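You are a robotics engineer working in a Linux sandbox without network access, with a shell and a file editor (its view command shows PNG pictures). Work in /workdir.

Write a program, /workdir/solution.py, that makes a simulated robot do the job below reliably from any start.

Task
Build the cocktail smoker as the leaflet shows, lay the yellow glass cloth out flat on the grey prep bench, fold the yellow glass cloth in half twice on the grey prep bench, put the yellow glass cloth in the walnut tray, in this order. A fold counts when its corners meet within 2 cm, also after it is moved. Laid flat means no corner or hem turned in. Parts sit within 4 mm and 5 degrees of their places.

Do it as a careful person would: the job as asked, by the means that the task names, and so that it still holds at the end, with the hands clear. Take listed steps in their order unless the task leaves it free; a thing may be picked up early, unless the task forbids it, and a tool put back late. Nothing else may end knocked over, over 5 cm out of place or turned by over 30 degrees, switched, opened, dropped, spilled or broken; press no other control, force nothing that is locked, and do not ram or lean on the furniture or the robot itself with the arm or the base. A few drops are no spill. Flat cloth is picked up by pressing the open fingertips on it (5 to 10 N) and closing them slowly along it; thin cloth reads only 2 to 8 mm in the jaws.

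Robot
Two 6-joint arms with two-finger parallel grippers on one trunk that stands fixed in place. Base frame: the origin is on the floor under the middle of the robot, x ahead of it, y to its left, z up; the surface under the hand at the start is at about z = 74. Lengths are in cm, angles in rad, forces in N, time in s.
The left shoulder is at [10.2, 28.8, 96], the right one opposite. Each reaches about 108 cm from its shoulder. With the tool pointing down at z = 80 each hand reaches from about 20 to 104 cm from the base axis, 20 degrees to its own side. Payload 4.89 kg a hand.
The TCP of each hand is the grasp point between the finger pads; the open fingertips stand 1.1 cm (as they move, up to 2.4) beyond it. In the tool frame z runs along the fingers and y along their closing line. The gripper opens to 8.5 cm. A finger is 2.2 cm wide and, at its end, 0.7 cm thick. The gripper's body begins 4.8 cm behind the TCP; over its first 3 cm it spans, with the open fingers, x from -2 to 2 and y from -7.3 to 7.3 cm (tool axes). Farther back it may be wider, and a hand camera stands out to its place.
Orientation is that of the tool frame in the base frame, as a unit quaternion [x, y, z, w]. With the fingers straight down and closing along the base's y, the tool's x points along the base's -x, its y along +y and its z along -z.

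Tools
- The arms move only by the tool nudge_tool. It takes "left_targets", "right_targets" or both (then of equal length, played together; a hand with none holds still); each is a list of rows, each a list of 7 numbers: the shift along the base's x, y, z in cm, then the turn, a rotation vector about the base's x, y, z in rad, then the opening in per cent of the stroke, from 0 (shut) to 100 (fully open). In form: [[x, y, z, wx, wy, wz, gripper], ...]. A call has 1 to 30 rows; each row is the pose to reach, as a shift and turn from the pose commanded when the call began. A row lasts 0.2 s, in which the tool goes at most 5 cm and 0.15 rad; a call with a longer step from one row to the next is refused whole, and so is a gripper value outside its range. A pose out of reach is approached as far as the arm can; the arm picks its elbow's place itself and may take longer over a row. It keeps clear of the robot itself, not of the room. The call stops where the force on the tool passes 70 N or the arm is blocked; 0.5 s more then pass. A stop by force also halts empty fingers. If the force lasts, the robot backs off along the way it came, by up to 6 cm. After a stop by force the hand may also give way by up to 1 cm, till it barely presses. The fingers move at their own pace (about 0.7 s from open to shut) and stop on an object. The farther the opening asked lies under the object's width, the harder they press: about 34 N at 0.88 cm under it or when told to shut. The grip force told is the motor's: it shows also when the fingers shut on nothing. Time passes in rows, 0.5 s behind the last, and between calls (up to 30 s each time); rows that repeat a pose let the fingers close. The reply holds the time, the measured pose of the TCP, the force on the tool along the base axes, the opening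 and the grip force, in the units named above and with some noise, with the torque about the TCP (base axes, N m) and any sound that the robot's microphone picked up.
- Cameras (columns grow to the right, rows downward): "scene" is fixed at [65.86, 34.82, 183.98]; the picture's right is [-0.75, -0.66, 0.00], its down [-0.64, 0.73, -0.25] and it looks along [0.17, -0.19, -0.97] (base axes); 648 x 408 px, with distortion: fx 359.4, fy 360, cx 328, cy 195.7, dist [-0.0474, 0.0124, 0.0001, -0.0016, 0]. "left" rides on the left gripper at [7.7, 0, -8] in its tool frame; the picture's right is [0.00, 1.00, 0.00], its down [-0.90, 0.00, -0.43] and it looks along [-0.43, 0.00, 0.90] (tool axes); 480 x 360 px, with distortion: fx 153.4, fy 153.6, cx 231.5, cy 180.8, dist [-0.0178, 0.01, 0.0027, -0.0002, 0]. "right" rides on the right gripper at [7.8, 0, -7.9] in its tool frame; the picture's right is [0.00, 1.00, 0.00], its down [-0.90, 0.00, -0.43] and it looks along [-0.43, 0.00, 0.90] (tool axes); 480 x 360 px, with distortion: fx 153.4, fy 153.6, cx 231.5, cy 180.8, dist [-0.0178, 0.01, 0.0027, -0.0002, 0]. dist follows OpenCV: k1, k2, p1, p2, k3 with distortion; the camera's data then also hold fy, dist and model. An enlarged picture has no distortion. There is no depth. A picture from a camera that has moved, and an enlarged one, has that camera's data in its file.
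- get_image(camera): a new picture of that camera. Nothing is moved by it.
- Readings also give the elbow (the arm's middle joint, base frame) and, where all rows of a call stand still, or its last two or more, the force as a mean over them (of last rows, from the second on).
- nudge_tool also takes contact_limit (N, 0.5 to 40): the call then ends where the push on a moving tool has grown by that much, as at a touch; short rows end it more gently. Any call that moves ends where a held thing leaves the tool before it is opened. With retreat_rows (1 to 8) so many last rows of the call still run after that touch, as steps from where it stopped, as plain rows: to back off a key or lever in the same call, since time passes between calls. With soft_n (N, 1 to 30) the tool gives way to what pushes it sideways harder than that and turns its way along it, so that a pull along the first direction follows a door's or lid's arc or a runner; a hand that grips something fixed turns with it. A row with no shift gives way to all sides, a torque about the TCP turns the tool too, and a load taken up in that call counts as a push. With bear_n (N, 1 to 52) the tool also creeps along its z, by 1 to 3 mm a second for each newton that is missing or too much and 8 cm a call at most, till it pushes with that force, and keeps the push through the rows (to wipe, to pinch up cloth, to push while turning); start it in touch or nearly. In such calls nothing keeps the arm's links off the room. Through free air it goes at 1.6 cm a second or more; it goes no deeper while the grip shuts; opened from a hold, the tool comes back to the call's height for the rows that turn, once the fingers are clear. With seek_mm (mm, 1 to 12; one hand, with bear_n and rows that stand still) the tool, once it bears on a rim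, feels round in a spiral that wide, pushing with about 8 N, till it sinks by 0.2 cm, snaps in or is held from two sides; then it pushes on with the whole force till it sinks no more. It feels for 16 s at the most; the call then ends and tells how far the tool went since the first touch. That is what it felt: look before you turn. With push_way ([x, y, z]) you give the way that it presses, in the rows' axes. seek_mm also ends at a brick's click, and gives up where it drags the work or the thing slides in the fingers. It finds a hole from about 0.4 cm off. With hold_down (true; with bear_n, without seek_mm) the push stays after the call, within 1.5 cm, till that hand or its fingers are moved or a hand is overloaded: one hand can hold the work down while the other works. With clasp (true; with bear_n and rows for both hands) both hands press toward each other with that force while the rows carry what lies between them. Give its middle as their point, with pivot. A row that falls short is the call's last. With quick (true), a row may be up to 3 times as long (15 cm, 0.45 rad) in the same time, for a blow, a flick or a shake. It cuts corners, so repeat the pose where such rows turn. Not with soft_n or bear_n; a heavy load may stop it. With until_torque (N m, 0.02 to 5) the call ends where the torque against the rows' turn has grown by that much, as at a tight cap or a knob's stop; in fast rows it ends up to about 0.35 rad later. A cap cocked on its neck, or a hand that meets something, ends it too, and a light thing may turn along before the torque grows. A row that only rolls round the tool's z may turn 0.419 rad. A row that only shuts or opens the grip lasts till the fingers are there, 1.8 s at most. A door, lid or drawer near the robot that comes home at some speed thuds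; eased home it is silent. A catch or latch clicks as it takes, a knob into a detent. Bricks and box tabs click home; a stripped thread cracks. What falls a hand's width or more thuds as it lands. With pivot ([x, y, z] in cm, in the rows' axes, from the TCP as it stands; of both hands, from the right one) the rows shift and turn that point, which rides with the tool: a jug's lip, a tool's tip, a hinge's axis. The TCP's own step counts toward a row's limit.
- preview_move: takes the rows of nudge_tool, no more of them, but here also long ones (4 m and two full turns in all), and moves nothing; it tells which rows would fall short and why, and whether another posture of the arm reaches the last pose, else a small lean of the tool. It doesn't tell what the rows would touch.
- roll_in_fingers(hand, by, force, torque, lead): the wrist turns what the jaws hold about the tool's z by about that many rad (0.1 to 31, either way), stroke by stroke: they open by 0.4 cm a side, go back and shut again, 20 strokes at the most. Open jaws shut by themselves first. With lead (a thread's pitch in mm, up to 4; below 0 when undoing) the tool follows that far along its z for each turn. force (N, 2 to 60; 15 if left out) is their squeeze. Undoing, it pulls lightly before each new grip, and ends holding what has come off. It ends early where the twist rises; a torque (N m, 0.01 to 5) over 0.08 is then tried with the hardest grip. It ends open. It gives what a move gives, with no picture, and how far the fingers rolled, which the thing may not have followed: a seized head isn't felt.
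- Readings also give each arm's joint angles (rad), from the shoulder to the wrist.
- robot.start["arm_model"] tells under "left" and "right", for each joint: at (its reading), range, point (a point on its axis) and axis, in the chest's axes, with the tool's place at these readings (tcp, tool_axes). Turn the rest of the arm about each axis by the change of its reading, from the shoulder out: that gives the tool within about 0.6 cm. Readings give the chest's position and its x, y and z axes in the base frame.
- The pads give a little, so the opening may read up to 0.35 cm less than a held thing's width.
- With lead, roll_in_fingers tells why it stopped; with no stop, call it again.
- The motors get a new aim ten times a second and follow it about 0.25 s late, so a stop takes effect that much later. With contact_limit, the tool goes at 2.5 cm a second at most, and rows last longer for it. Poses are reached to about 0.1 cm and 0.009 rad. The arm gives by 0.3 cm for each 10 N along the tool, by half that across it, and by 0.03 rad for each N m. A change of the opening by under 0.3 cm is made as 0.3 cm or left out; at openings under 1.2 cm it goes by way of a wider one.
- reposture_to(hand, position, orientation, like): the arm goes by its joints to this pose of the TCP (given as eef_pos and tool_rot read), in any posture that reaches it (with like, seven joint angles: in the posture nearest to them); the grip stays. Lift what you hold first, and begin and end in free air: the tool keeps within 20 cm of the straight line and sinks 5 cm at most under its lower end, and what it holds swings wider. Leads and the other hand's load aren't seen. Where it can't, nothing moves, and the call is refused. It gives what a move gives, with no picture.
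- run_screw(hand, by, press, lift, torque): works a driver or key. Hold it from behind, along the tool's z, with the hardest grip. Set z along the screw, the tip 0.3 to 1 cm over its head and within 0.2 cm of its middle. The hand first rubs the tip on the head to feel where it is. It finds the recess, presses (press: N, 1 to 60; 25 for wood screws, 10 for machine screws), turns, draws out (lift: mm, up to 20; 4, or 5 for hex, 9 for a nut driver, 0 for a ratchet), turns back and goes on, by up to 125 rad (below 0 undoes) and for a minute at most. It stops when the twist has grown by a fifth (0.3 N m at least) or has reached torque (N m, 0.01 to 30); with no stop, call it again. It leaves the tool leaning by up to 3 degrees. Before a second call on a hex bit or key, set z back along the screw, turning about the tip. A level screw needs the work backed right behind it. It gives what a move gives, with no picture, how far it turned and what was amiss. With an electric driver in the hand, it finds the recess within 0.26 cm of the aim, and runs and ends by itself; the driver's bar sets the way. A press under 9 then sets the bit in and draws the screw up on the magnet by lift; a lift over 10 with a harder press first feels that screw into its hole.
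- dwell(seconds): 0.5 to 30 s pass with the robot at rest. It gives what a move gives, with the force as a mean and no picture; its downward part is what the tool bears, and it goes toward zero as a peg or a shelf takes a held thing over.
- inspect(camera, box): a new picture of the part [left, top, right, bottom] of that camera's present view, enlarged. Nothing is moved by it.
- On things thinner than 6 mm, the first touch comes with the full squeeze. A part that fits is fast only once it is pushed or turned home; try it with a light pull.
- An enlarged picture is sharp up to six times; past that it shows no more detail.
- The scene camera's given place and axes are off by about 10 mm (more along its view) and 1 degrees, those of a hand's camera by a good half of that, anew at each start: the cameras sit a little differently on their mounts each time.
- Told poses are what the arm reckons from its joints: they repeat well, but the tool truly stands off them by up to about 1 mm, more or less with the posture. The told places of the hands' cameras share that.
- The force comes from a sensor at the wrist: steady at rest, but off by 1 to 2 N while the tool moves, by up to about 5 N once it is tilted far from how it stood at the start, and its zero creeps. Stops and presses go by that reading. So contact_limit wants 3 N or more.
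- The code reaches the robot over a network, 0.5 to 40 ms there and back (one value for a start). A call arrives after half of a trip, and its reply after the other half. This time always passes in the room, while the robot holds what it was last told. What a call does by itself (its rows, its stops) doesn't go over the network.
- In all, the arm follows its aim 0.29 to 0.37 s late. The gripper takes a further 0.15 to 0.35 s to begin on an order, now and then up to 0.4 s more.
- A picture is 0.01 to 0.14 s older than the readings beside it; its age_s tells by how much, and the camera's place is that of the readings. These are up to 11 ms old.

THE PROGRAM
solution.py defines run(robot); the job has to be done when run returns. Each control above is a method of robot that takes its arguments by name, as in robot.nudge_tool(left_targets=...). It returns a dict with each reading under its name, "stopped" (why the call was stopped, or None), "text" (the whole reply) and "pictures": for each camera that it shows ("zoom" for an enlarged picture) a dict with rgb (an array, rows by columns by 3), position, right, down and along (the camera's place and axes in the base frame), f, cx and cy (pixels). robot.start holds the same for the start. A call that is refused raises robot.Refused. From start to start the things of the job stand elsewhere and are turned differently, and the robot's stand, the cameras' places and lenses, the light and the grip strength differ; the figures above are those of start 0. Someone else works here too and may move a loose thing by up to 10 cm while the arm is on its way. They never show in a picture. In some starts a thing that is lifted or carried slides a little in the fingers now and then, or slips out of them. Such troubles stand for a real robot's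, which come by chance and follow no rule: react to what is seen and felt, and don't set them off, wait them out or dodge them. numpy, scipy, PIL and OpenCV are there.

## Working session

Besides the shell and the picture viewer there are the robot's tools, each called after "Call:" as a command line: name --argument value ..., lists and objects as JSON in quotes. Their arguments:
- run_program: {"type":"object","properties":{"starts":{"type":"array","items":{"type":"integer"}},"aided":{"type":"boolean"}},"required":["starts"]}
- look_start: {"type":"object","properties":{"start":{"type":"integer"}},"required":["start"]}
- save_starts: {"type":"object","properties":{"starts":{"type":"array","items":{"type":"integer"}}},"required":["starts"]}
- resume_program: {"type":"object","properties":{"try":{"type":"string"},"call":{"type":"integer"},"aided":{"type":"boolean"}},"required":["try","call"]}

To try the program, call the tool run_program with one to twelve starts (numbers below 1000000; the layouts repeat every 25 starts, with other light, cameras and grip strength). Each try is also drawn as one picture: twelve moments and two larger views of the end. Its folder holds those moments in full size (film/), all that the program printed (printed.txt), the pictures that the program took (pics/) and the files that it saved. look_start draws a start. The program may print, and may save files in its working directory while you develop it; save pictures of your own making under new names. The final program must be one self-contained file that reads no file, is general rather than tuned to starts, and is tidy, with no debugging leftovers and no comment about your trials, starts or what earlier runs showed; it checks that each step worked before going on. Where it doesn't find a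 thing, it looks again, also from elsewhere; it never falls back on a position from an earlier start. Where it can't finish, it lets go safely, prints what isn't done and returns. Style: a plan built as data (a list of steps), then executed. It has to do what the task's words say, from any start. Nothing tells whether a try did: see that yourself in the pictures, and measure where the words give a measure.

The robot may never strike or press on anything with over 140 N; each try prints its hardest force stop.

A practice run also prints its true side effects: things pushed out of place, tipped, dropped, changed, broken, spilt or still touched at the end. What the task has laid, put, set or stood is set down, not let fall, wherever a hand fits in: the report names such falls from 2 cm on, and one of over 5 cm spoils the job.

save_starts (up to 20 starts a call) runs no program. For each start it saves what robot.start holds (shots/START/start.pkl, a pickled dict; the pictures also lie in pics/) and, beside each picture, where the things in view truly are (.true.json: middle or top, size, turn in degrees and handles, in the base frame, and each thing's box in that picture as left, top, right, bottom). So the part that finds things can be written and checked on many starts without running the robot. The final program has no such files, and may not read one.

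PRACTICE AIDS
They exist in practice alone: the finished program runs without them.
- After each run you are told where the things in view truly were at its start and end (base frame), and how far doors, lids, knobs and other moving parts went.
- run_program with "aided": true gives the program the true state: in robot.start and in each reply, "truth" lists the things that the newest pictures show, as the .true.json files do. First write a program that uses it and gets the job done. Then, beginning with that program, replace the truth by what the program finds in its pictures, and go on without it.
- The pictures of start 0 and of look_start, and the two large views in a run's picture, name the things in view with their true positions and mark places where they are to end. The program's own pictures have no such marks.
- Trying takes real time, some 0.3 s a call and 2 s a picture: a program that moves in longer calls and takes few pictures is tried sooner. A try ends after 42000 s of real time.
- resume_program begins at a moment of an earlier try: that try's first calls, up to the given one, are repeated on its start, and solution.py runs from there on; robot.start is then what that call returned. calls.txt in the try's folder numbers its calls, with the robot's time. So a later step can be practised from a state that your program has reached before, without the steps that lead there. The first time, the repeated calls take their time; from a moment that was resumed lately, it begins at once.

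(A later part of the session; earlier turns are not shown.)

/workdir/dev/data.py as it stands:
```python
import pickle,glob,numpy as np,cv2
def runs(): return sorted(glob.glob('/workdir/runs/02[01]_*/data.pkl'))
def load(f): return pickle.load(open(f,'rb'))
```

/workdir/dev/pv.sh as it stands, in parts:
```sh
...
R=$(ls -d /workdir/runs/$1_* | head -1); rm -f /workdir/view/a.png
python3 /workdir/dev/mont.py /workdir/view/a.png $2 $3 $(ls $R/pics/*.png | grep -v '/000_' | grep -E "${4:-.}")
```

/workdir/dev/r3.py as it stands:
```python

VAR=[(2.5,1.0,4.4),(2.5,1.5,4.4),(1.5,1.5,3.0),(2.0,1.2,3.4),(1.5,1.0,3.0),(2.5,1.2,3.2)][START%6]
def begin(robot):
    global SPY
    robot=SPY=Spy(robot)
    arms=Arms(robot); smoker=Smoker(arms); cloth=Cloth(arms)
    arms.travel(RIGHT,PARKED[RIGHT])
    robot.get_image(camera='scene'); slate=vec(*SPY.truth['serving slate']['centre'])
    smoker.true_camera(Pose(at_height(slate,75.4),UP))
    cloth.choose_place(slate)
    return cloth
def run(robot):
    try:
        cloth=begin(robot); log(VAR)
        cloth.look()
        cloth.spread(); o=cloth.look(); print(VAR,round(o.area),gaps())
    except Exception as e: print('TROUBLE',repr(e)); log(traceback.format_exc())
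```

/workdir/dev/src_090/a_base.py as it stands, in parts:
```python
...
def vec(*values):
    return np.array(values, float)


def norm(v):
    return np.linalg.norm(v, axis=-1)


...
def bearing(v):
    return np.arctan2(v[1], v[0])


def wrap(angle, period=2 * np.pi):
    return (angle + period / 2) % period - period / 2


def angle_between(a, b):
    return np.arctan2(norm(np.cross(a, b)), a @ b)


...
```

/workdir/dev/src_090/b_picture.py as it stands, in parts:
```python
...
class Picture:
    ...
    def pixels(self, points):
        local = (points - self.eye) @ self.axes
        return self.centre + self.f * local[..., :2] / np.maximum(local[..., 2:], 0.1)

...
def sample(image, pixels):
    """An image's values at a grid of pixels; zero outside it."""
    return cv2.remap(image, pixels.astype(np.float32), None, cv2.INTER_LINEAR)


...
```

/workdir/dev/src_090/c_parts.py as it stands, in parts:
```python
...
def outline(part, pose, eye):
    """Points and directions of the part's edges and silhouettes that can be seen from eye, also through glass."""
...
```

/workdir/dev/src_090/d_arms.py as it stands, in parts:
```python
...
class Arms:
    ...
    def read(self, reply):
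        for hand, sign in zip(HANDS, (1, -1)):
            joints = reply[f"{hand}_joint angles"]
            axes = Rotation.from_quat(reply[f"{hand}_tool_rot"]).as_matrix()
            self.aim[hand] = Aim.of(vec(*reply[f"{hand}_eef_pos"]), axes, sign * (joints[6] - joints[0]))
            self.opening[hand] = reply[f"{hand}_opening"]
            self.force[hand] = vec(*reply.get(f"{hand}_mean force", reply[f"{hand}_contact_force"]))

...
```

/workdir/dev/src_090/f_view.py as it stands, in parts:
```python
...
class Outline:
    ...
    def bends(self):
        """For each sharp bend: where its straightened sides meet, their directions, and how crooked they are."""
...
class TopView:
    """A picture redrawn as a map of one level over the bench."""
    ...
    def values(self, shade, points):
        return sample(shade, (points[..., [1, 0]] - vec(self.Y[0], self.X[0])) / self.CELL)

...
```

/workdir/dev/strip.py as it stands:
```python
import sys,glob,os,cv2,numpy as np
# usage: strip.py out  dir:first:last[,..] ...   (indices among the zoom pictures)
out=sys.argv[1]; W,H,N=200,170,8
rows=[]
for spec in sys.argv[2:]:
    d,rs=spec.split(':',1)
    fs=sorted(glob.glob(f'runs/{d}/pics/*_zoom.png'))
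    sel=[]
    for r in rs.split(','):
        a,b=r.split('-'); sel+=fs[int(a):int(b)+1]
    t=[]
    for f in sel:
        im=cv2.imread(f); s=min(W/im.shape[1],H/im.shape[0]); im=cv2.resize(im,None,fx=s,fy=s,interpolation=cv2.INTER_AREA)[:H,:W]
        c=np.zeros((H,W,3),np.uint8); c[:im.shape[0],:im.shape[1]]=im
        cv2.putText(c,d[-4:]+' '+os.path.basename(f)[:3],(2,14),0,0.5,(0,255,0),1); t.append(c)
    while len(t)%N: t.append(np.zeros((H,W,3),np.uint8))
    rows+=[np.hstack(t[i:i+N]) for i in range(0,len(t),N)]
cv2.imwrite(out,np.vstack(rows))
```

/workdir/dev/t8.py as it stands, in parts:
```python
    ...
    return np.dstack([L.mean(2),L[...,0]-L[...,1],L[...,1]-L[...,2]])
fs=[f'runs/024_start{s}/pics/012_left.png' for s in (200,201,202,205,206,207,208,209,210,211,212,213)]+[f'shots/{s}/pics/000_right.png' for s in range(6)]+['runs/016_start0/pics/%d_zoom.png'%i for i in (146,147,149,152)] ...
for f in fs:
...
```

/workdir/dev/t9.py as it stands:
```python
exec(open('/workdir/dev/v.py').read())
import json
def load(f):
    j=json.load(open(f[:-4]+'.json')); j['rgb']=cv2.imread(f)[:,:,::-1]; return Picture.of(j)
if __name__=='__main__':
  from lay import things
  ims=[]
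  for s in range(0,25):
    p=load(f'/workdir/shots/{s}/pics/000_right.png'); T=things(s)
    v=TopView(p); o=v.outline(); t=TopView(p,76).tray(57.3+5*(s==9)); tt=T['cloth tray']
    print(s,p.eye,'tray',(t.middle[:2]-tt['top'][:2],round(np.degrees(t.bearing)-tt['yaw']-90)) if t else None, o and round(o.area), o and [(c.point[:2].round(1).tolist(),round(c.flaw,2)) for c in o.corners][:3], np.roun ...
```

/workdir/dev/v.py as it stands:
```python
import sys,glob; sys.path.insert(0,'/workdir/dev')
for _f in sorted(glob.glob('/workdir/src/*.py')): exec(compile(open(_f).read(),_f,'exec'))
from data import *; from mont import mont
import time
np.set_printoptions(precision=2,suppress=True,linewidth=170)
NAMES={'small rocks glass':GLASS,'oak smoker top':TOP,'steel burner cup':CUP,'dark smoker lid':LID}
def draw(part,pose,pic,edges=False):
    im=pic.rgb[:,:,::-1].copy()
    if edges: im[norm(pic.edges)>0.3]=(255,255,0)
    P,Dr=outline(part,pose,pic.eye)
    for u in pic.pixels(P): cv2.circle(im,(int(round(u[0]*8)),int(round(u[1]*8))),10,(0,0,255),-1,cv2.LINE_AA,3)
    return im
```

```bash
cd /workdir && sed -i 's/W,H,N=200,170,8/W,H,N=int(os.environ.get("W",200)),int(int(os.environ.get("W",200))*0.76),int(os.environ.get("N",8))/' dev/strip.py && W=266 N=6 python3 dev/strip.py /tmp/a.png 092_start3020:52-94; W=266 N=6 python3 dev/strip.py /tmp/b.png 092_start3017:52-71; cat dev/dbg2.py; sed -n '/def drag/,/def bring_to_edge/p' src/g_cloth.py
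```

```text
import json
P=json.load(open('/workdir/dev/par.json'))
def R4():
    SPY.get_image(camera='scene'); return rel([(1,0),(2,0),(3,0)])+' '+str(gaps())
def hook(cls,name,after=None,before=None):
    f=getattr(cls,name)
    def g(self,*a,**k):
        if before: before(self,*a,**k)
        try: r=f(self,*a,**k)
        except (Rumpled,Trouble) as e: log('RAISE',name,repr(e)); raise
        if after: after(self,r,*a,**k)
        return r
    setattr(cls,name,g)
def cshow(s,r,*a,**k):
    o=r.outline
    if o is None: return log('look: no outline')
    t=(corners_true()[0].tolist(),corners_true()[1]) if 'yellow glass cloth' in SPY.truth else ''
    log(f'look area {o.area:.0f} box {o.box.middle[:2]} {o.box.bearing:.2f} {o.box.size} m{o.misfit:.2f}',[(c.point[:2].round(1).tolist(),round(float(c.flaw),1)) for c in r.corners[:4]],'TRUE',t)
hook(Cloth,'view_from',cshow)
hook(Cloth,'choose_place',lambda s,r,*a:log('PLACE',s.edge,s.room,s.place.middle))
def pinched(s,r,h,c,o):
    if s.arms.grip[h]: return log('PINCH',h,'9.9')
    t=''
    if AIDED():
        SPY.get_image(camera='scene'); d=norm(corners_true()[0]-s.arms.aim[h].point(TIP*UP)); t=f"c{d.argmin()}@{d.min():.1f}"
    log('PINCH',h,s.arms.opening[h],t,s.arms.aim[h].tcp)
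hook(Cloth,'take_corner',pinched)
hook(Cloth,'spread',lambda s,r:log('SPREAD'))
hook(Cloth,'draw_in',lambda s,r:log('AREA',round(r.area)) if r.area>600 or r.misfit>2 else 0)
hook(Cloth,'put_down',before=lambda s:log('PUTDOWN',s.arms.opening))
def quality(s):
    o=s.view.outline; t=''
    if AIDED():
        C,op=corners_true(); d=[norm(C[i]-C[j]) for i,j in ((0,1),(2,3),(0,3),(1,2),(0,2),(1,3))]
        t=f"{np.round(np.array(d)-[39.5,39.5,27.3,27.3,48,48],1)} z{(C[:,2]-74.1).round(1)}"
    return f"{o.area:.0f} m{o.misfit:.2f} {t}"
hook(Cloth,'turn_over',lambda s,r:log('TURNED',quality(s)))
hook(Cloth,'shove',before=lambda s,b,m,spin,l:log('SHOVE',(m-b.middle)[:2],round(spin,2)))
hook(Cloth,'lay_flat',lambda s,r:log('FLAT',quality(s)))
hook(Cloth,'find_tray',lambda s,r:log('TRAY',r.middle[:2],round(r.bearing,2),*([SPY.truth['walnut tray']['centre'],SPY.truth['walnut tray']['yaw']+90] if 'walnut tray' in SPY.truth else [])))
AIDED=lambda:'yellow glass cloth' in SPY.truth
hook(Cloth,'take_by_faces',lambda s,r,aims,o:log('FACES',r,[s.arms.opening[h] for h in aims],R4() if AIDED() and P.get('verbose') else ''))
def layers():
    C,_=corners_true(); return ' '.join(str(np.round(C[i]-C[3],1)[:2]) for i in (2,1,0))+f" z{C[[3,2,1,0],2].argsort()}"
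def edge_hook(s,r,*a,**k):
    t=''
    if AIDED():
        C,_=corners_true(); t=C[np.argsort(C[:,0])].round(1).tolist()
    log('EDGE',np.round(s.edge-np.sort(r.corners[:,0])[:2],1),round(s.edge-s.view.outline.rim[:,0].min(),1),r.corners[:,:2].round(1).tolist(),t)
hook(Cloth,'bring_to_edge',edge_hook)
def folded(s,r,f):
    t=(rel([(1,0),(2,3)]) if f.lead else layers()) if AIDED() else ''
    log('FOLD',t,max(gaps()) if AIDED() and not f.lead else '',s.view.outline.box.size)
hook(Cloth,'fold',folded)
hook(Cloth,'put_away',lambda s,r:log('STOWED',*((layers(),max(gaps())) if AIDED() else ())))
_fe=TopView.far_end
def fe(s,g,w):
    r=_fe(s,g,w); log('far',g[:2],r,corners_true()[0].tolist() if AIDED() else ''); return r
TopView.far_end=fe
for _k in ('HEAP_PINCH','FLAT_PINCH','PINCH_INSET','FLOP'):
    if _k in P: globals()[_k]=P[_k][START%len(P[_k])] if isinstance(P[_k],list) else P[_k]
if 'arc2' in P: SECOND_FOLD=replace(SECOND_FOLD,arc=P['arc2'])
FOLDS=(FIRST_FOLD,SECOND_FOLD)
    def drag(self, hand, aim, opening, way, force):
        """Sets the fingertips on the cloth at an aim and drags it through a way of (shift, spin)."""
        arms = self.arms
        self.park(LEFT if hand == RIGHT else RIGHT)
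        self.come_down(hand, aim.moved(1.5 * UP), opening)
        arms.feel(hand, aim.moved(-UP), 0.5, 3)
        first = arms.aim[hand]
        aims = [first] * 2
        for shift, spin in way:
            last, goal = aims[-1], replace(first.moved(shift), yaw=first.yaw + spin)
            count = 1 + int(max(norm(goal.tcp - last.tcp) / 0.8, abs(goal.yaw - last.yaw) / 0.1))
            aims += [last.toward(goal, (i + 1) / count) for i in range(count)]
        arms.press({hand: aims}, force, [opening] * len(aims))
        arms.move(hand, within_reach(hand, arms.aim[hand].moved(6 * UP), TIP, 0.3))

    def shove(self, box, middle, spin, lead):
        """Moves the whole piece by two open fingertips; it is spun where it has room on all sides."""
        way = [(middle - box.middle, spin)]
        if abs(spin) > 0.3:
            radius = norm(box.size) / 2 + 1
            pivot = vec(self.edge + radius, self.free_y(box.middle[1], radius), BENCH) - box.middle
            way = [(pivot, 0), (pivot, spin)] + way
        point = box.middle - lead * box.axes[0]
        way = [(shift + (turn(angle * UP) - np.eye(3)) @ (point - box.middle), angle) for shift, angle in way]
        yaw = wrap(box.bearing + (0 if lead else np.pi / 2) + spin / 2, np.pi) - spin / 2
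        self.drag(LEFT, Aim(at_height(point, BENCH + finger_length(STROKE)), yaw), STROKE, way, 4)

    def inspect_piece(self, size, slack):
        """The box of the cloth, which has to be a rectangle of this size."""
        box = self.look(self.edge + 10).box
        if np.abs(box.size - size).max() > slack:
            raise Rumpled
        return box

    def overhang(self):
        """How far the cloth is seen to jut over the bench's edge."""
        return self.edge - self.view.outline.rim[:, 0].min()

    def draw_in(self):
        """Draws what juts over the edge, where it droops out of sight, onto the bench; gives the whole outline."""
        for _ in range(4):
            if self.overhang() < -0.2:
                break
            box = self.view.outline.box
            self.shove(box, box.middle + vec(5, 0, 0), 0, 0)
            self.look()
        return self.view.outline

    def bring_to_edge(self, size, turned, overhang, y, spin, lead=0):
```

View /tmp/a.png

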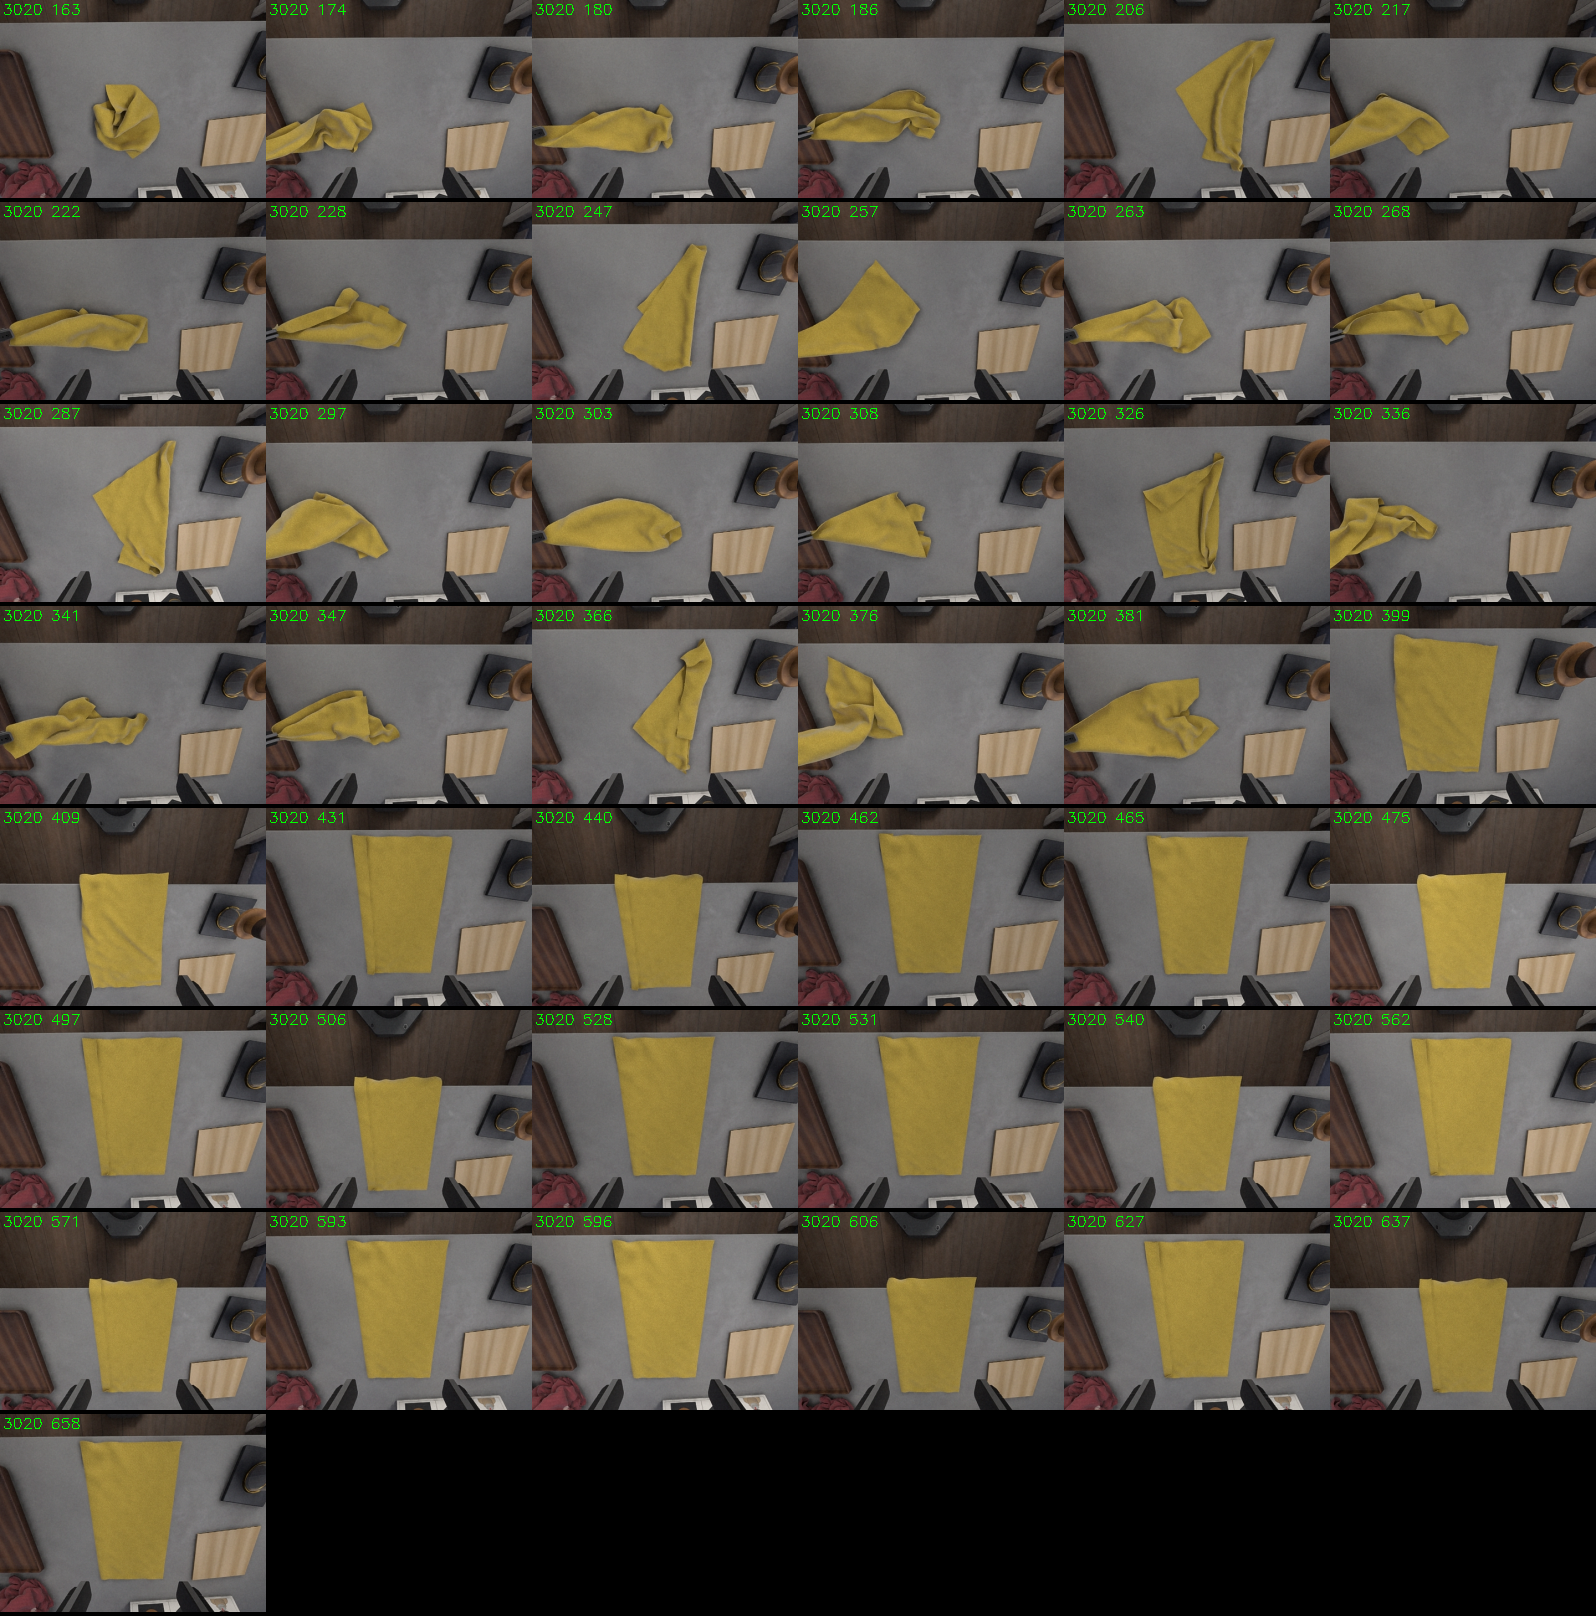

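View /tmp/b.png

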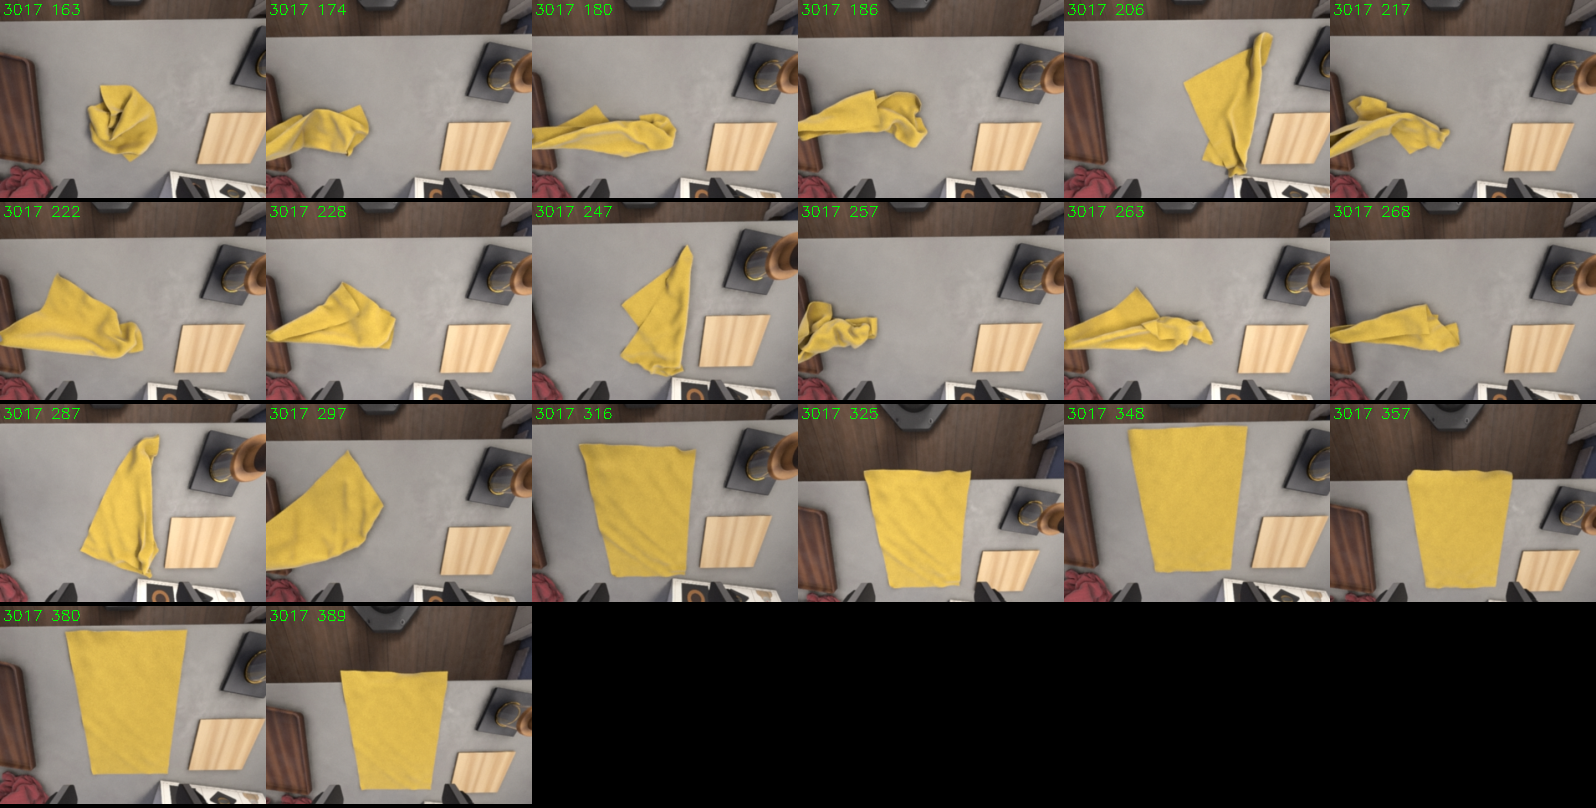

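```bash
cd /workdir && cp solution.py dev/solution_091.py && cat runs/092_start3020/pics/174_zoom.json; echo; cat dev/par.json; cat dev/r26.py; cat dev/r25.py; cat dev/sum.sh; ls runs | sed 's/_start.*//' | uniq -c | tail -22; ls runs/090_start2218; cat dev/u14.py | head -60
```

```text
{"position": [67.5, 9.7, 112.01], "right": [-0.0002, 1.0, -0.0013], "down": [0.9018, 0.0007, 0.4321], "along": [0.4321, -0.001, -0.9018], "f": 218.1, "cx": 234.9, "cy": 260.1, "age_s": 0.094}
{}
def pat(s,box,corner,skim,inset):
    arms=s.arms; inward=unit(np.sign((box.middle-corner)@box.axes.T)@box.axes)
    yaw=wrap(bearing(inward)+P.get('yaw',0),np.pi)
    def at(d,h): return touching(LEFT,at_height(corner+d*inward,BENCH+h),yaw)
    arms.grip[LEFT]=0
    arms.travel(LEFT,at(4,skim+2)); arms.move(LEFT,at(4,skim),at(inset,skim),pace=1)
    log('skimmed',R4()); arms.feel(LEFT,at(inset,-0.2),0.3,3); log('pressed',R4(),arms.aim[LEFT].point(TIP*UP)); arms.move(LEFT,at(inset,4),pace=1); log('lifted',R4())
def run(robot):
    try:
        cloth=begin(robot); CHECK[0]=1
        box=cloth.look(cloth.edge+10).box; log('before',R4())
        far=sorted(box.corners,key=lambda c:-c[0])[:2]; far.sort(key=lambda c:c[1])
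        for skim,inset in P['pats']:
            pat(cloth,box,far[0] if box.size[0]<24 else far[1],skim,inset)
        cloth.look(cloth.edge+10)
    except Exception as e: print('TROUBLE',repr(e)); log(traceback.format_exc())
def run(robot):
    global SPY
    robot=SPY=Spy(robot)
    arms=Arms(robot); arms.grip[LEFT]=0
    def tell(tag,a):
        r=SPY.last; log(tag,r['left_joint angles'],'want',a.tcp,'got',arms.aim[LEFT].tcp,r['stopped'],'|',' | '.join(l for l in r['text'].split('\n') if not l.startswith(('left_','right_','chest','time')))[:700])
    aim=Aim(vec(67.1,52.8,80.7),-1.69,1.12*heading(-1.69+np.pi/2))
    a=aim.moved(3.3*UP); arms.travel(LEFT,a,89.3,pace=3); tell('travel',a)
    a=aim.moved(2.5*UP); st=arms.aim[LEFT]
    row=[[*map(float,a.tcp-st.tcp),*map(float,Rotation.from_matrix(a.axes@st.axes.T).as_rotvec()),0]]
    log('PREVIEW',robot.preview_move(left_targets=row)['text'][:600])
    a=arms.aim[LEFT].moved(2*UP); arms.move(LEFT,a); tell('up2',a)
    a=arms.aim[LEFT].moved(10*UP); arms.move(LEFT,a); tell('up10',a)
    # out of reach, in free air
    arms.travel(RIGHT,Aim(vec(85,-20,115))); 
    for k in range(2):
        a=arms.aim[RIGHT].moved(vec(20,0,0)); arms.move(RIGHT,a); r=SPY.last; log('far',a.tcp,arms.aim[RIGHT].tcp,r['stopped'],' | '.join(l for l in r['text'].split('\n') if not l.startswith(('left_','right_','chest','time')))[:700])
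    a=arms.aim[RIGHT].moved(vec(-5,0,0)); arms.move(RIGHT,a); r=SPY.last; log('back',a.tcp,arms.aim[RIGHT].tcp,arms.aim[RIGHT].lean,r['stopped'])
#!/bin/bash
for r in /workdir/runs/$1_*; do echo "== ${r##*/}"; grep -E "\] +(ARMGAP|STACKGAP|STOP|SOUND|RAISE|PLACE|PINCH|SPREAD|AREA|PUTDOWN|TURNED|SHOVE|FLAT|TRAY|FACES|FOLD|STOWED|SMOKER)|Error" $r/log.txt | sed -E 's/^\[ *([0-9]*) #[0-9]*\] *//; s/  +/ /g; s/\[ /[/g; s/^SLIDE.*/sl/; s/Rumpled.*//; s/^PUTDOWN.*/PD/; s/^(PINCH) (.)[a-z]* ([0-9.]+) *(c[0-9.@]*)?.*/p\2\3\4/' | cut -c1-${2:-100} | tr '\n' ';' ; echo; done
      1 071
      1 072
      1 073
     10 074
      1 075
      4 076
      6 077
      6 078
      1 079
      1 080
     10 081
     12 082
     10 083
      6 084
      6 085
     12 086
     12 087
      1 088
      1 089
     12 090
     12 091
     12 092
calls.txt
film
film.png
log.txt
pics
printed.txt
solution.py
exec(open('/workdir/dev/t9.py').read().split("if __name__")[0])
import re,pickle,sys
def tip(f,d):
    j=json.load(open(f)); j0=json.load(open(d+'/pics/001_left.json')); A=np.column_stack([j[k] for k in('right','down','along')])
    C=np.array([[0,1,0],[-0.9,0,-0.43],[-0.43,0,0.9]]).T; R=A@np.linalg.inv(C)
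    return np.array(j['position'])+R@(vec(0,0,2.4)-vec(7.7,0,-8))
rows=[[],[]]
for d,al in [(d,0.3) for d in sorted(glob.glob('/workdir/runs/081_start*'))]+[(d,0.05) for d in sorted(glob.glob('/workdir/runs/086_start*'))]:
    s=d.split('start')[-1]; L=open(d+'/log.txt').read().split('\n')
    I=[i for i,l in enumerate(L) if '] far [' in l]
    if len(I)!=2: continue
    fs=[f for f in sorted(glob.glob(d+'/pics/*_zoom.json')) if (j:=json.load(open(f)))['position'][2]<104 and j['position'][0]<70 and j['f']<400 and j['along'][1]<-0.1 and j['along'][2]<-0.7]
    for k in (0,1):
        i=I[k]; m=re.search(r'far \[(.*?)\] \(array\(\[(.*?)\]\), np.float64\((.*?)\)\) (\[\[.*)',L[i]); gy=float(m[1].split()[1])
        e=[l for l in L[:i] if 'EDGE' in l][-1]; box=np.array(eval(re.search(r'(\[\[.*?\]\])',e)[1])); w=norm(box[1]-box[2])
        lk=[l for l in L[i:] if 'look area' in l][0]; C2=np.array(eval(re.search(r'TRUE \((\[\[.*\]\])',lk)[1]))
        length=2*(tip(fs[k-2],d)[1]-gy); W=(27.3,19.75)[k]; change=(w-W)/2+(length-W+4.4)/2
        if k==0: rows[0].append((s,w,length-w+4.4,change,C2[1,1]-C2[0,1],C2[2,1]-C2[3,1]))
        else:
            st=[l for l in L if 'STOWED' in l]; S=np.array([x.split() for x in re.findall(r'\[([-\d. ]+)\]',st[0].split('STOWED')[1])[:3]],float)
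            rows[1].append((s,w,length-w+4.4,change,C2[0,1]-C2[3,1]-al+change,C2[1,1]-C2[3,1]-al+change,C2[2,1]-C2[3,1],(C2[0,1]+C2[1,1]-C2[2,1]-C2[3,1])/2-al+change,(C2[0,0]+C2[1,0]-C2[2,0]-C2[3,0])/2,C2[0,0]-C2[1,0],C2[2,0]-C2[3,0],np.ptp(C2[:,2])))
for k in (0,1):
    for r in sorted(rows[k],key=lambda r:r[4]): print(r[0].ljust(5),*[f'{x:6.2f}' for x in r[1:]])
    A=np.array([r[1:] for r in rows[k]]); print('mean ',*[f'{x:6.2f}' for x in A.mean(0)]); print('std  ',*[f'{x:6.2f}' for x in A.std(0)])
```

```bash
cd /workdir && cat dev/t9.py | head -40; echo ----; grep -l "def begin" dev/*.py; echo; diff <(cat src/[a-x]*.py dev/dbg.py dev/dbg2.py) runs/090_start2218/solution.py | sed 's/^> //' | head -150; dev/sum.sh 090 60 | head -8
```

```text
exec(open('/workdir/dev/v.py').read())
import json
def load(f):
    j=json.load(open(f[:-4]+'.json')); j['rgb']=cv2.imread(f)[:,:,::-1]; return Picture.of(j)
if __name__=='__main__':
  from lay import things
  ims=[]
  for s in range(0,25):
    p=load(f'/workdir/shots/{s}/pics/000_right.png'); T=things(s)
    v=TopView(p); o=v.outline(); t=TopView(p,76).tray(57.3+5*(s==9)); tt=T['cloth tray']
    print(s,p.eye,'tray',(t.middle[:2]-tt['top'][:2],round(np.degrees(t.bearing)-tt['yaw']-90)) if t else None, o and round(o.area), o and [(c.point[:2].round(1).tolist(),round(c.flaw,2)) for c in o.corners][:3], np.round(v.free_strip(T['yellow glass cloth']['centre'][1]),1))
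----
dev/r3.py
dev/r4.py

1677a1678,1727
def begin(robot):
    global SPY
    robot=SPY=Spy(robot)
    arms=Arms(robot); smoker=Smoker(arms); cloth=Cloth(arms,smoker); f=f'/workdir/dev/state_{START}.pkl'
    if (robot.start['time']>1 or P.get('quick')) and os.path.exists(f):
        arms.mount[LEFT],cloth.edge,cloth.room,cloth.stack,m=pickle.load(open(f,'rb')); cloth.place=Box(m,0,CLOTH); cloth.lane=cloth.free_y(min(5,cloth.stack[1]-31),CLOTH[1]/2+2); return cloth
    arms.travel(RIGHT,PARKED[RIGHT])
    robot.get_image(camera='scene'); slate=vec(*SPY.truth['serving slate']['centre'])
    smoker.true_camera(Pose(at_height(slate,75.4),UP))
    cloth.choose_place()
    try: pickle.dump((arms.mount[LEFT],cloth.edge,cloth.room,cloth.stack,cloth.place.middle),open(f,'wb'))
    except Exception as e: log(e)
    return cloth
def rel(pairs):
    C,_=corners_true(); return ' '.join(str(np.round(C[i]-C[j],1)) for i,j in pairs)
def links(hand,aim):
    sg=SIDE[hand]; B=ARM_BASE[hand]; z=aim.axes[:,2]
    W3=aim.tcp-24.2*z; w=W3-B
    u=heading(bearing(w)+sg*np.arcsin(13.3/norm(w[:2]))); s=-sg*np.cross(UP,u)
    a5=unit(np.cross(z,np.cross(UP,u))); W2=W3-10*a5; W1=W2-13.3*s
    d=W1-B; r=min(norm(d),81.69); al=np.arctan2(d[2],d@u)+np.arccos((42.5**2+r*r-39.2**2)/(2*42.5*r))
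    E=B+42.5*(np.cos(al)*u+np.sin(al)*UP)
    P=aim.point
    return {'upper':(B+13.8*s,E+13.8*s,5.4),'elbow':(E+16*s,E,6.2),'fore':(E+.7*s,W1+.7*s,4.2),'w1':(W1-2*s,W2,4.2),'w2':(W2-3*a5,W3,4.2),
            'w3':(W3-3*z,aim.tcp-11*z,4.2),'grip':(P(vec(0,-4.5,-7)),P(vec(0,4.5,-7)),2.5),'cam':(P(vec(0,0,-9)),P(vec(7.7,0,-9)),2.8),'fing':(P(vec(0,0,-5)),P(vec(0,0,1)),1.4)}
T=np.linspace(0,1,25)[:,None]
def gap(aims):
    L,R=(links(h,aims[h]) for h in HANDS)
    return min((round(float(norm((a+T*(b-a))[:,None]-(c+T*(d-c))).min()-r-q),1),k,m) for k,(a,b,r) in L.items() for m,(c,d,q) in R.items())
def stackgap(aims,xy):
    out=[]
    for h in aims:
        for k,(a,b,r) in links(h,aims[h]).items():
            p=a+T*(b-a); out.append((round(float((distance_to_cylinder(p,Pose(vec(*xy,74),UP),4.8,14.4)-r).min()),1),h,k))
    return min(out)

_play=Arms.play
def play(self,rows,**o):
    n=max(map(len,rows.values())); g=[];k=[]
    sl=SPY.truth.get('serving slate')
    for i in list(range(0,n,2))+[n-1]:
        a={h:rows[h][i][0] if h in rows else self.aim[h] for h in HANDS}
        g.append(gap(a))
        if sl and CHECK[0]: k.append(stackgap(a,sl['centre'][:2]))
    if min(g)[0]<3.5: log('   ARMGAP',min(g))
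    if k and min(k)[0]<3: log('   STACKGAP',min(k))
    return _play(self,rows,**o)
Arms.play=play
CHECK=[0]

1740a1791,1802
_run=run
def added(s,r,f): log('ADDED',f.part.name)
hook(Smoker,'add',added)
hook(Smoker,'pick',lambda s,r,part,g,p,**k:log('PICK',part.name,r is not None))
def built(s):
    SPY.get_image(camera='scene'); log('SMOKER',stack_errors() if AIDED() else ''); CHECK[0]=1
hook(Cloth,'choose_place',lambda s,r:pickle.dump((s.arms.mount[LEFT],s.edge,s.room,s.stack,s.place.middle),open(f'/workdir/dev/state_{START}.pkl','wb')),built)
def run(robot):
    global SPY
    robot=SPY=Spy(robot)
    try: _run(robot)
    except Exception as e: print('CRASH',repr(e)); log(traceback.format_exc())
== 090_start2201
SMOKER [0. -0.1 4.1]/0 [0. -0.1 9.1]/0 [0. -0.2 11. ]/0 [0. ;PLACE 56.849999999999916 [-4.75 35.3 ] [79.1 12.4 74. ];AREA 367;pr0.23c1@2.6;pl0.21c3@2.0;SPREAD;AREA 1028;AREA 1028;SHOVE [-5.99 -1.13] -0.01;FACES True [0.21, 0.16] ;SHOVE [5. 0.] 0;AREA 1074;TURNED 1074 m0.63 [-0.3 -0.7 -0.2 0.2 -0.1 -0.7] z[0. 0. 0.3;AREA 1074;SHOVE [-8.16 1.37] -0.12;FACES True [0.21, 0.16] ;AREA 1078;TURNED 1078 m0.74 [0.1 -0.3 -0.7 0.2 0. -0.5] z[0. 0. 0. 0.3;FLAT 1078 m0.74 [0.1 -0.3 -0.7 0.2 0. -0.5] z[0. 0. 0. 0.3];AREA 1078;SHOVE [-4.77 -0.23] 0.0;FACES True [0.21, 0.21] ;FOLD [0.2 0.2 0.1] [0.3 0.2 0.2] [27.87 19.71];SHOVE [-2.9 0.05] -1.58;FACES True [0.37, 0.28] ;FOLD [0.1 -0.4] [0.6 -0.4] [0.5 -0.5] z[0 1 2 3] 0.9 [20.16 ;TRAY [77.1 -19.3] 0.16 [76.2, -19.1, 75.3] 10.0;SHOVE [-9.87 -1.35] -2.19;FACES True [0.44] ;STOWED [-0.3 0.2] [-0.1 0. ] [-0.4 0.4] z[0 1 2 3] 0.7;PD;
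== 090_start2202
SMOKER [0. 0. 4.1]/0 [0. 0. 9.1]/0 [0.1 0. 11. ]/0 [0.1 -0.1;PLACE 56.849999999999916 [-14.4 28.62] [79.1 10. 74. ];AREA 363;pr0.24c2@0.9;pl0.19c3@0.5;SPREAD;AREA 1034;AREA 1034;SHOVE [-5.59 -4.39] -0.01;SHOVE [5. 0.] 0;AREA 1039;SHOVE [-4.82 -0.96] -0.06;FACES True [0.29, 0.19] ;AREA 1072;TURNED 1072 m0.41 [0. -0.1 -0.2 0.1 0.3 -0.4] z[0.1 0.1 0.4 ;AREA 1072;SHOVE [-3.76 0.08] 0.0;FACES True [0.19, 0.16] ;AREA 1075;TURNED 1075 m0.61 [0. 0. 0.2 -0.1 0.4 -0.3] z[0. 0. 0. 0.1];FLAT 1075 m0.61 [0. 0. 0.2 -0.1 0.4 -0.3] z[0. 0. 0. 0.1];AREA 1075;SHOVE [-3.93 -0.05] 0.01;FACES True [0.19, 0.19] ;FOLD [0. 0.6 0.3] [-0.1 0.5 1. ] [27.67 19.54];SHOVE [-2.65 -0.15] -1.58;FACES True [0.29, 0.29] ;FOLD [0.4 0. ] [0.4 0.2] [0.4 0. ] z[0 1 2 3] 0.8 [20.12 13.;TRAY [80.1 -31.3] 0.0 [79.3, -30.8, 75.3] 0.0;SHOVE [-9.32 -5.01] -2.17;FACES True [0.48] ;STOWED [0.4 -0.1] [0.7 0.1] [0.5 0.4] z[0 1 2 3] 1.1;PD;
== 090_start2204
SMOKER [0. 0. 4.1]/0 [-0.1 0. 9.1]/0 [-0.1 0. 11. ]/0 [-0.1 ;PLACE 56.849999999999916 [-14.65 21.91] [79.1 4.76 74. ];AREA 369;pr0.29c2@0.8;pl0.19c3@1.4;SPREAD;AREA 1054;AREA 1054;SHOVE [-6. -3.68] -0.0;FACES True [0.19, 0.19] ;AREA 1086;TURNED 1086 m0.52 [0.2 -0.6 -0.1 0.3 0.3 -0.4] z[0.1 0.2 0.3;AREA 1086;SHOVE [-3.88 -0.25] -0.02;FACES True [0.24, 0.19] ;AREA 1088;TURNED 1088 m0.72 [0.3 -0.1 0.2 0.2 0.5 -0. ] z[0. 0. 0. 0.];FLAT 1088 m0.72 [0.3 -0.1 0.2 0.2 0.5 -0. ] z[0. 0. 0. 0.];AREA 1088;SHOVE [-3.82 0.18] -0.01;FACES True [0.19, 0.19] ;FOLD [0.4 0.6 0.4] [0. 0.5 0.7] [27.96 19.73];SHOVE [-2.38 -0.07] -1.6;FACES True [0.31, 0.31] ;FOLD [0.6 0. ] [0.9 -0.1] [1. 0.1] z[0 1 2 3] 1.2 [20.27 13.;TRAY [77.4 -28.6] 0.16 [77.4, -28.6, 75.3] 8.0;SHOVE [-9.7 -1.06] -2.19;FACES True [0.53] ;STOWED [0.4 -0.1] [0.6 -0.2] [0.6 0. ] z[0 1 2 3] 0.9;PD;
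== 090_start2205
SMOKER [0.1 0.1 4.1]/0 [0.1 0.1 9.1]/0 [0.1 0.1 11. ]/0 [0.1;PLACE 56.849999999999916 [-14.13 35. ] [79.1 10. 74. ];AREA 365;pr0.23c2@0.4;pl0.23c3@0.9;SPREAD;AREA 1049;AREA 1049;SHOVE [-5.96 -4.44] -0.01;SHOVE [5. 0.] 0;AREA 1053;SHOVE [-4.56 -0.95] -0.06;FACES True [0.2, 0.2] ;AREA 1080;TURNED 1080 m0.47 [0.1 -0.7 -0.1 0.3 0.4 -0.7] z[0. 0. 0.3 1;AREA 1080;SHOVE [-3.84 -0.24] -0.01;FACES True [0.2, 0.2] ;AREA 1078;TURNED 1078 m0.62 [0.1 -0.3 0.2 0. 0.3 -0.3] z[0. 0. 0. 0.];FLAT 1078 m0.62 [0.1 -0.3 0.2 0. 0.3 -0.3] z[0. 0. 0. 0.];AREA 1078;SHOVE [-3.67 0.44] -0.03;FACES True [0.2, 0.2] ;FOLD [-0.4 0.2 0.2] [-0.1 0.2 0.7] [27.76 19.49];SHOVE [-2.78 0.37] -1.57;FACES True [0.29, 0.29] ;FOLD [0.2 0.2] [0.3 0.4] [0.2 -0.2] z[0 1 2 3] 0.7 [20.15 13;TRAY [73.8 -31. ] -0.05 [74.5, -30.6, 75.3] -3.0;SHOVE [-9.08 -4.98] -2.17;FACES True [0.48] ;STOWED [0.4 0.2] [0.7 0.3] [0.3 0.6] z[0 1 2 3] 1.0;PD;
```

```bash
cd /workdir && cat dev/v.py; for f in dev/r*.py; do if grep -q "_run=run" $f; then echo "full: $f"; fi; done; wc -l dev/r3.py dev/r4.py dev/caps.py; cat > dev/w1.py <<'E'
exec(open('/workdir/dev/t9.py').read().split("if __name__")[0])
import glob,re,sys
def cloth_pics(d):
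    fs=sorted(glob.glob(d+'/pics/*.png'))
    i=max(i for i,f in enumerate(fs) if f.endswith('_left.png'))
    return [f for f in fs[i+1:] if 'zoom' in f]
def comps(v):
    out=[]; steps=np.arange(0.5,3.6,v.CELL)
    for point,sides,crooked in v.outline.bends():
        patch=point+steps[:,None,None]*sides[0]+steps[:,None]*sides[1]
        faded=np.median(v.dye[v.cloth])-v.values(v.dye,patch).min()
        out.append((point,bearing(sum(sides)),np.array((abs(angle_between(*sides)-np.pi/2)/0.45,crooked/0.06,v.values(v.light,patch).std()/0.03,faded/0.25))))
    return sorted(out,key=lambda c:c[2].sum())
def top(p,x0,x1,y0,y1,s=8):
    g=np.dstack([*np.meshgrid(np.arange(x0,x1,1/s),np.arange(y0,y1,1/s),indexing='ij')]); g=np.dstack([g,np.full(g.shape[:2],74.2)])
    return np.ascontiguousarray(sample(p.rgb,p.pixels(g))),(lambda q:(int((q[1]-y0)*s),int((q[0]-x0)*s)))
def sheet(ims,n,f):
    h=max(i.shape[0] for i in ims); w=max(i.shape[1] for i in ims)
    ims=[np.pad(i,((0,h-i.shape[0]),(0,w-i.shape[1]),(0,0))) for i in ims]
    while len(ims)%n: ims.append(0*ims[0])
    cv2.imwrite(f,np.vstack([np.hstack(ims[i:i+n]) for i in range(0,len(ims),n)])[:,:,::-1])
if __name__=='__main__':
  ims=[]
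  for d in sorted(glob.glob('/workdir/runs/09[012]_*')+glob.glob('/workdir/runs/087_*')):
    f=cloth_pics(d)[1]; p=load(f); v=TopView(p); my=p.eye[1]-2
    im,px=top(p,64,98,round(my)-34,round(my)+10,6)
    tcp=vec(79.1,my-30-0.7,92.3); s=''
    for pt,inw,fl in comps(v)[:3]:
        line=tcp-pt; astray=abs(abs(wrap(inw-bearing(line)))-np.pi/4)
        doubt=fl.sum()+4*max(0,astray-.35)+.2*max(0,27-norm(line))
        if pt[1]<tcp[1]+10: continue
        cv2.circle(im,px(pt),3,(255,0,0),1); cv2.putText(im,f'{doubt:.1f}',px(pt),0,0.4,(0,0,255),1)
        s+=f' | dy{pt[1]-tcp[1]:.1f} {fl.round(1)} a{astray:.2f} L{norm(line):.0f} D{doubt:.1f}'
    print(d[-4:],s); cv2.putText(im,d[-4:],(2,12),0,0.45,(0,255,0),1); ims.append(im)
  sheet(ims,6,'/tmp/a.png')
E
python3 dev/w1.py
```

```text
import sys,glob; sys.path.insert(0,'/workdir/dev')
for _f in sorted(glob.glob('/workdir/src/*.py')): exec(compile(open(_f).read(),_f,'exec'))
from data import *; from mont import mont
import time
np.set_printoptions(precision=2,suppress=True,linewidth=170)
NAMES={'small rocks glass':GLASS,'oak smoker top':TOP,'steel burner cup':CUP,'dark smoker lid':LID}
def draw(part,pose,pic,edges=False):
    im=pic.rgb[:,:,::-1].copy()
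    if edges: im[norm(pic.edges)>0.3]=(255,255,0)
    P,Dr=outline(part,pose,pic.eye)
    for u in pic.pixels(P): cv2.circle(im,(int(round(u[0]*8)),int(round(u[1]*8))),10,(0,0,255),-1,cv2.LINE_AA,3)
    return im
full: dev/r17.py
  17 dev/r3.py
  50 dev/r4.py
  23 dev/caps.py
  90 totalTraceback (most recent call last):
  File "/workdir/dev/w1.py", line 25, in <module>
    f=cloth_pics(d)[1]; p=load(f); v=TopView(p); my=p.eye[1]-2
      ~~~~~~~~~~^^^
  File "/workdir/dev/w1.py", line 5, in cloth_pics
    i=max(i for i,f in enumerate(fs) if f.endswith('_left.png'))
ValueError: max() iterable argument is empty
```

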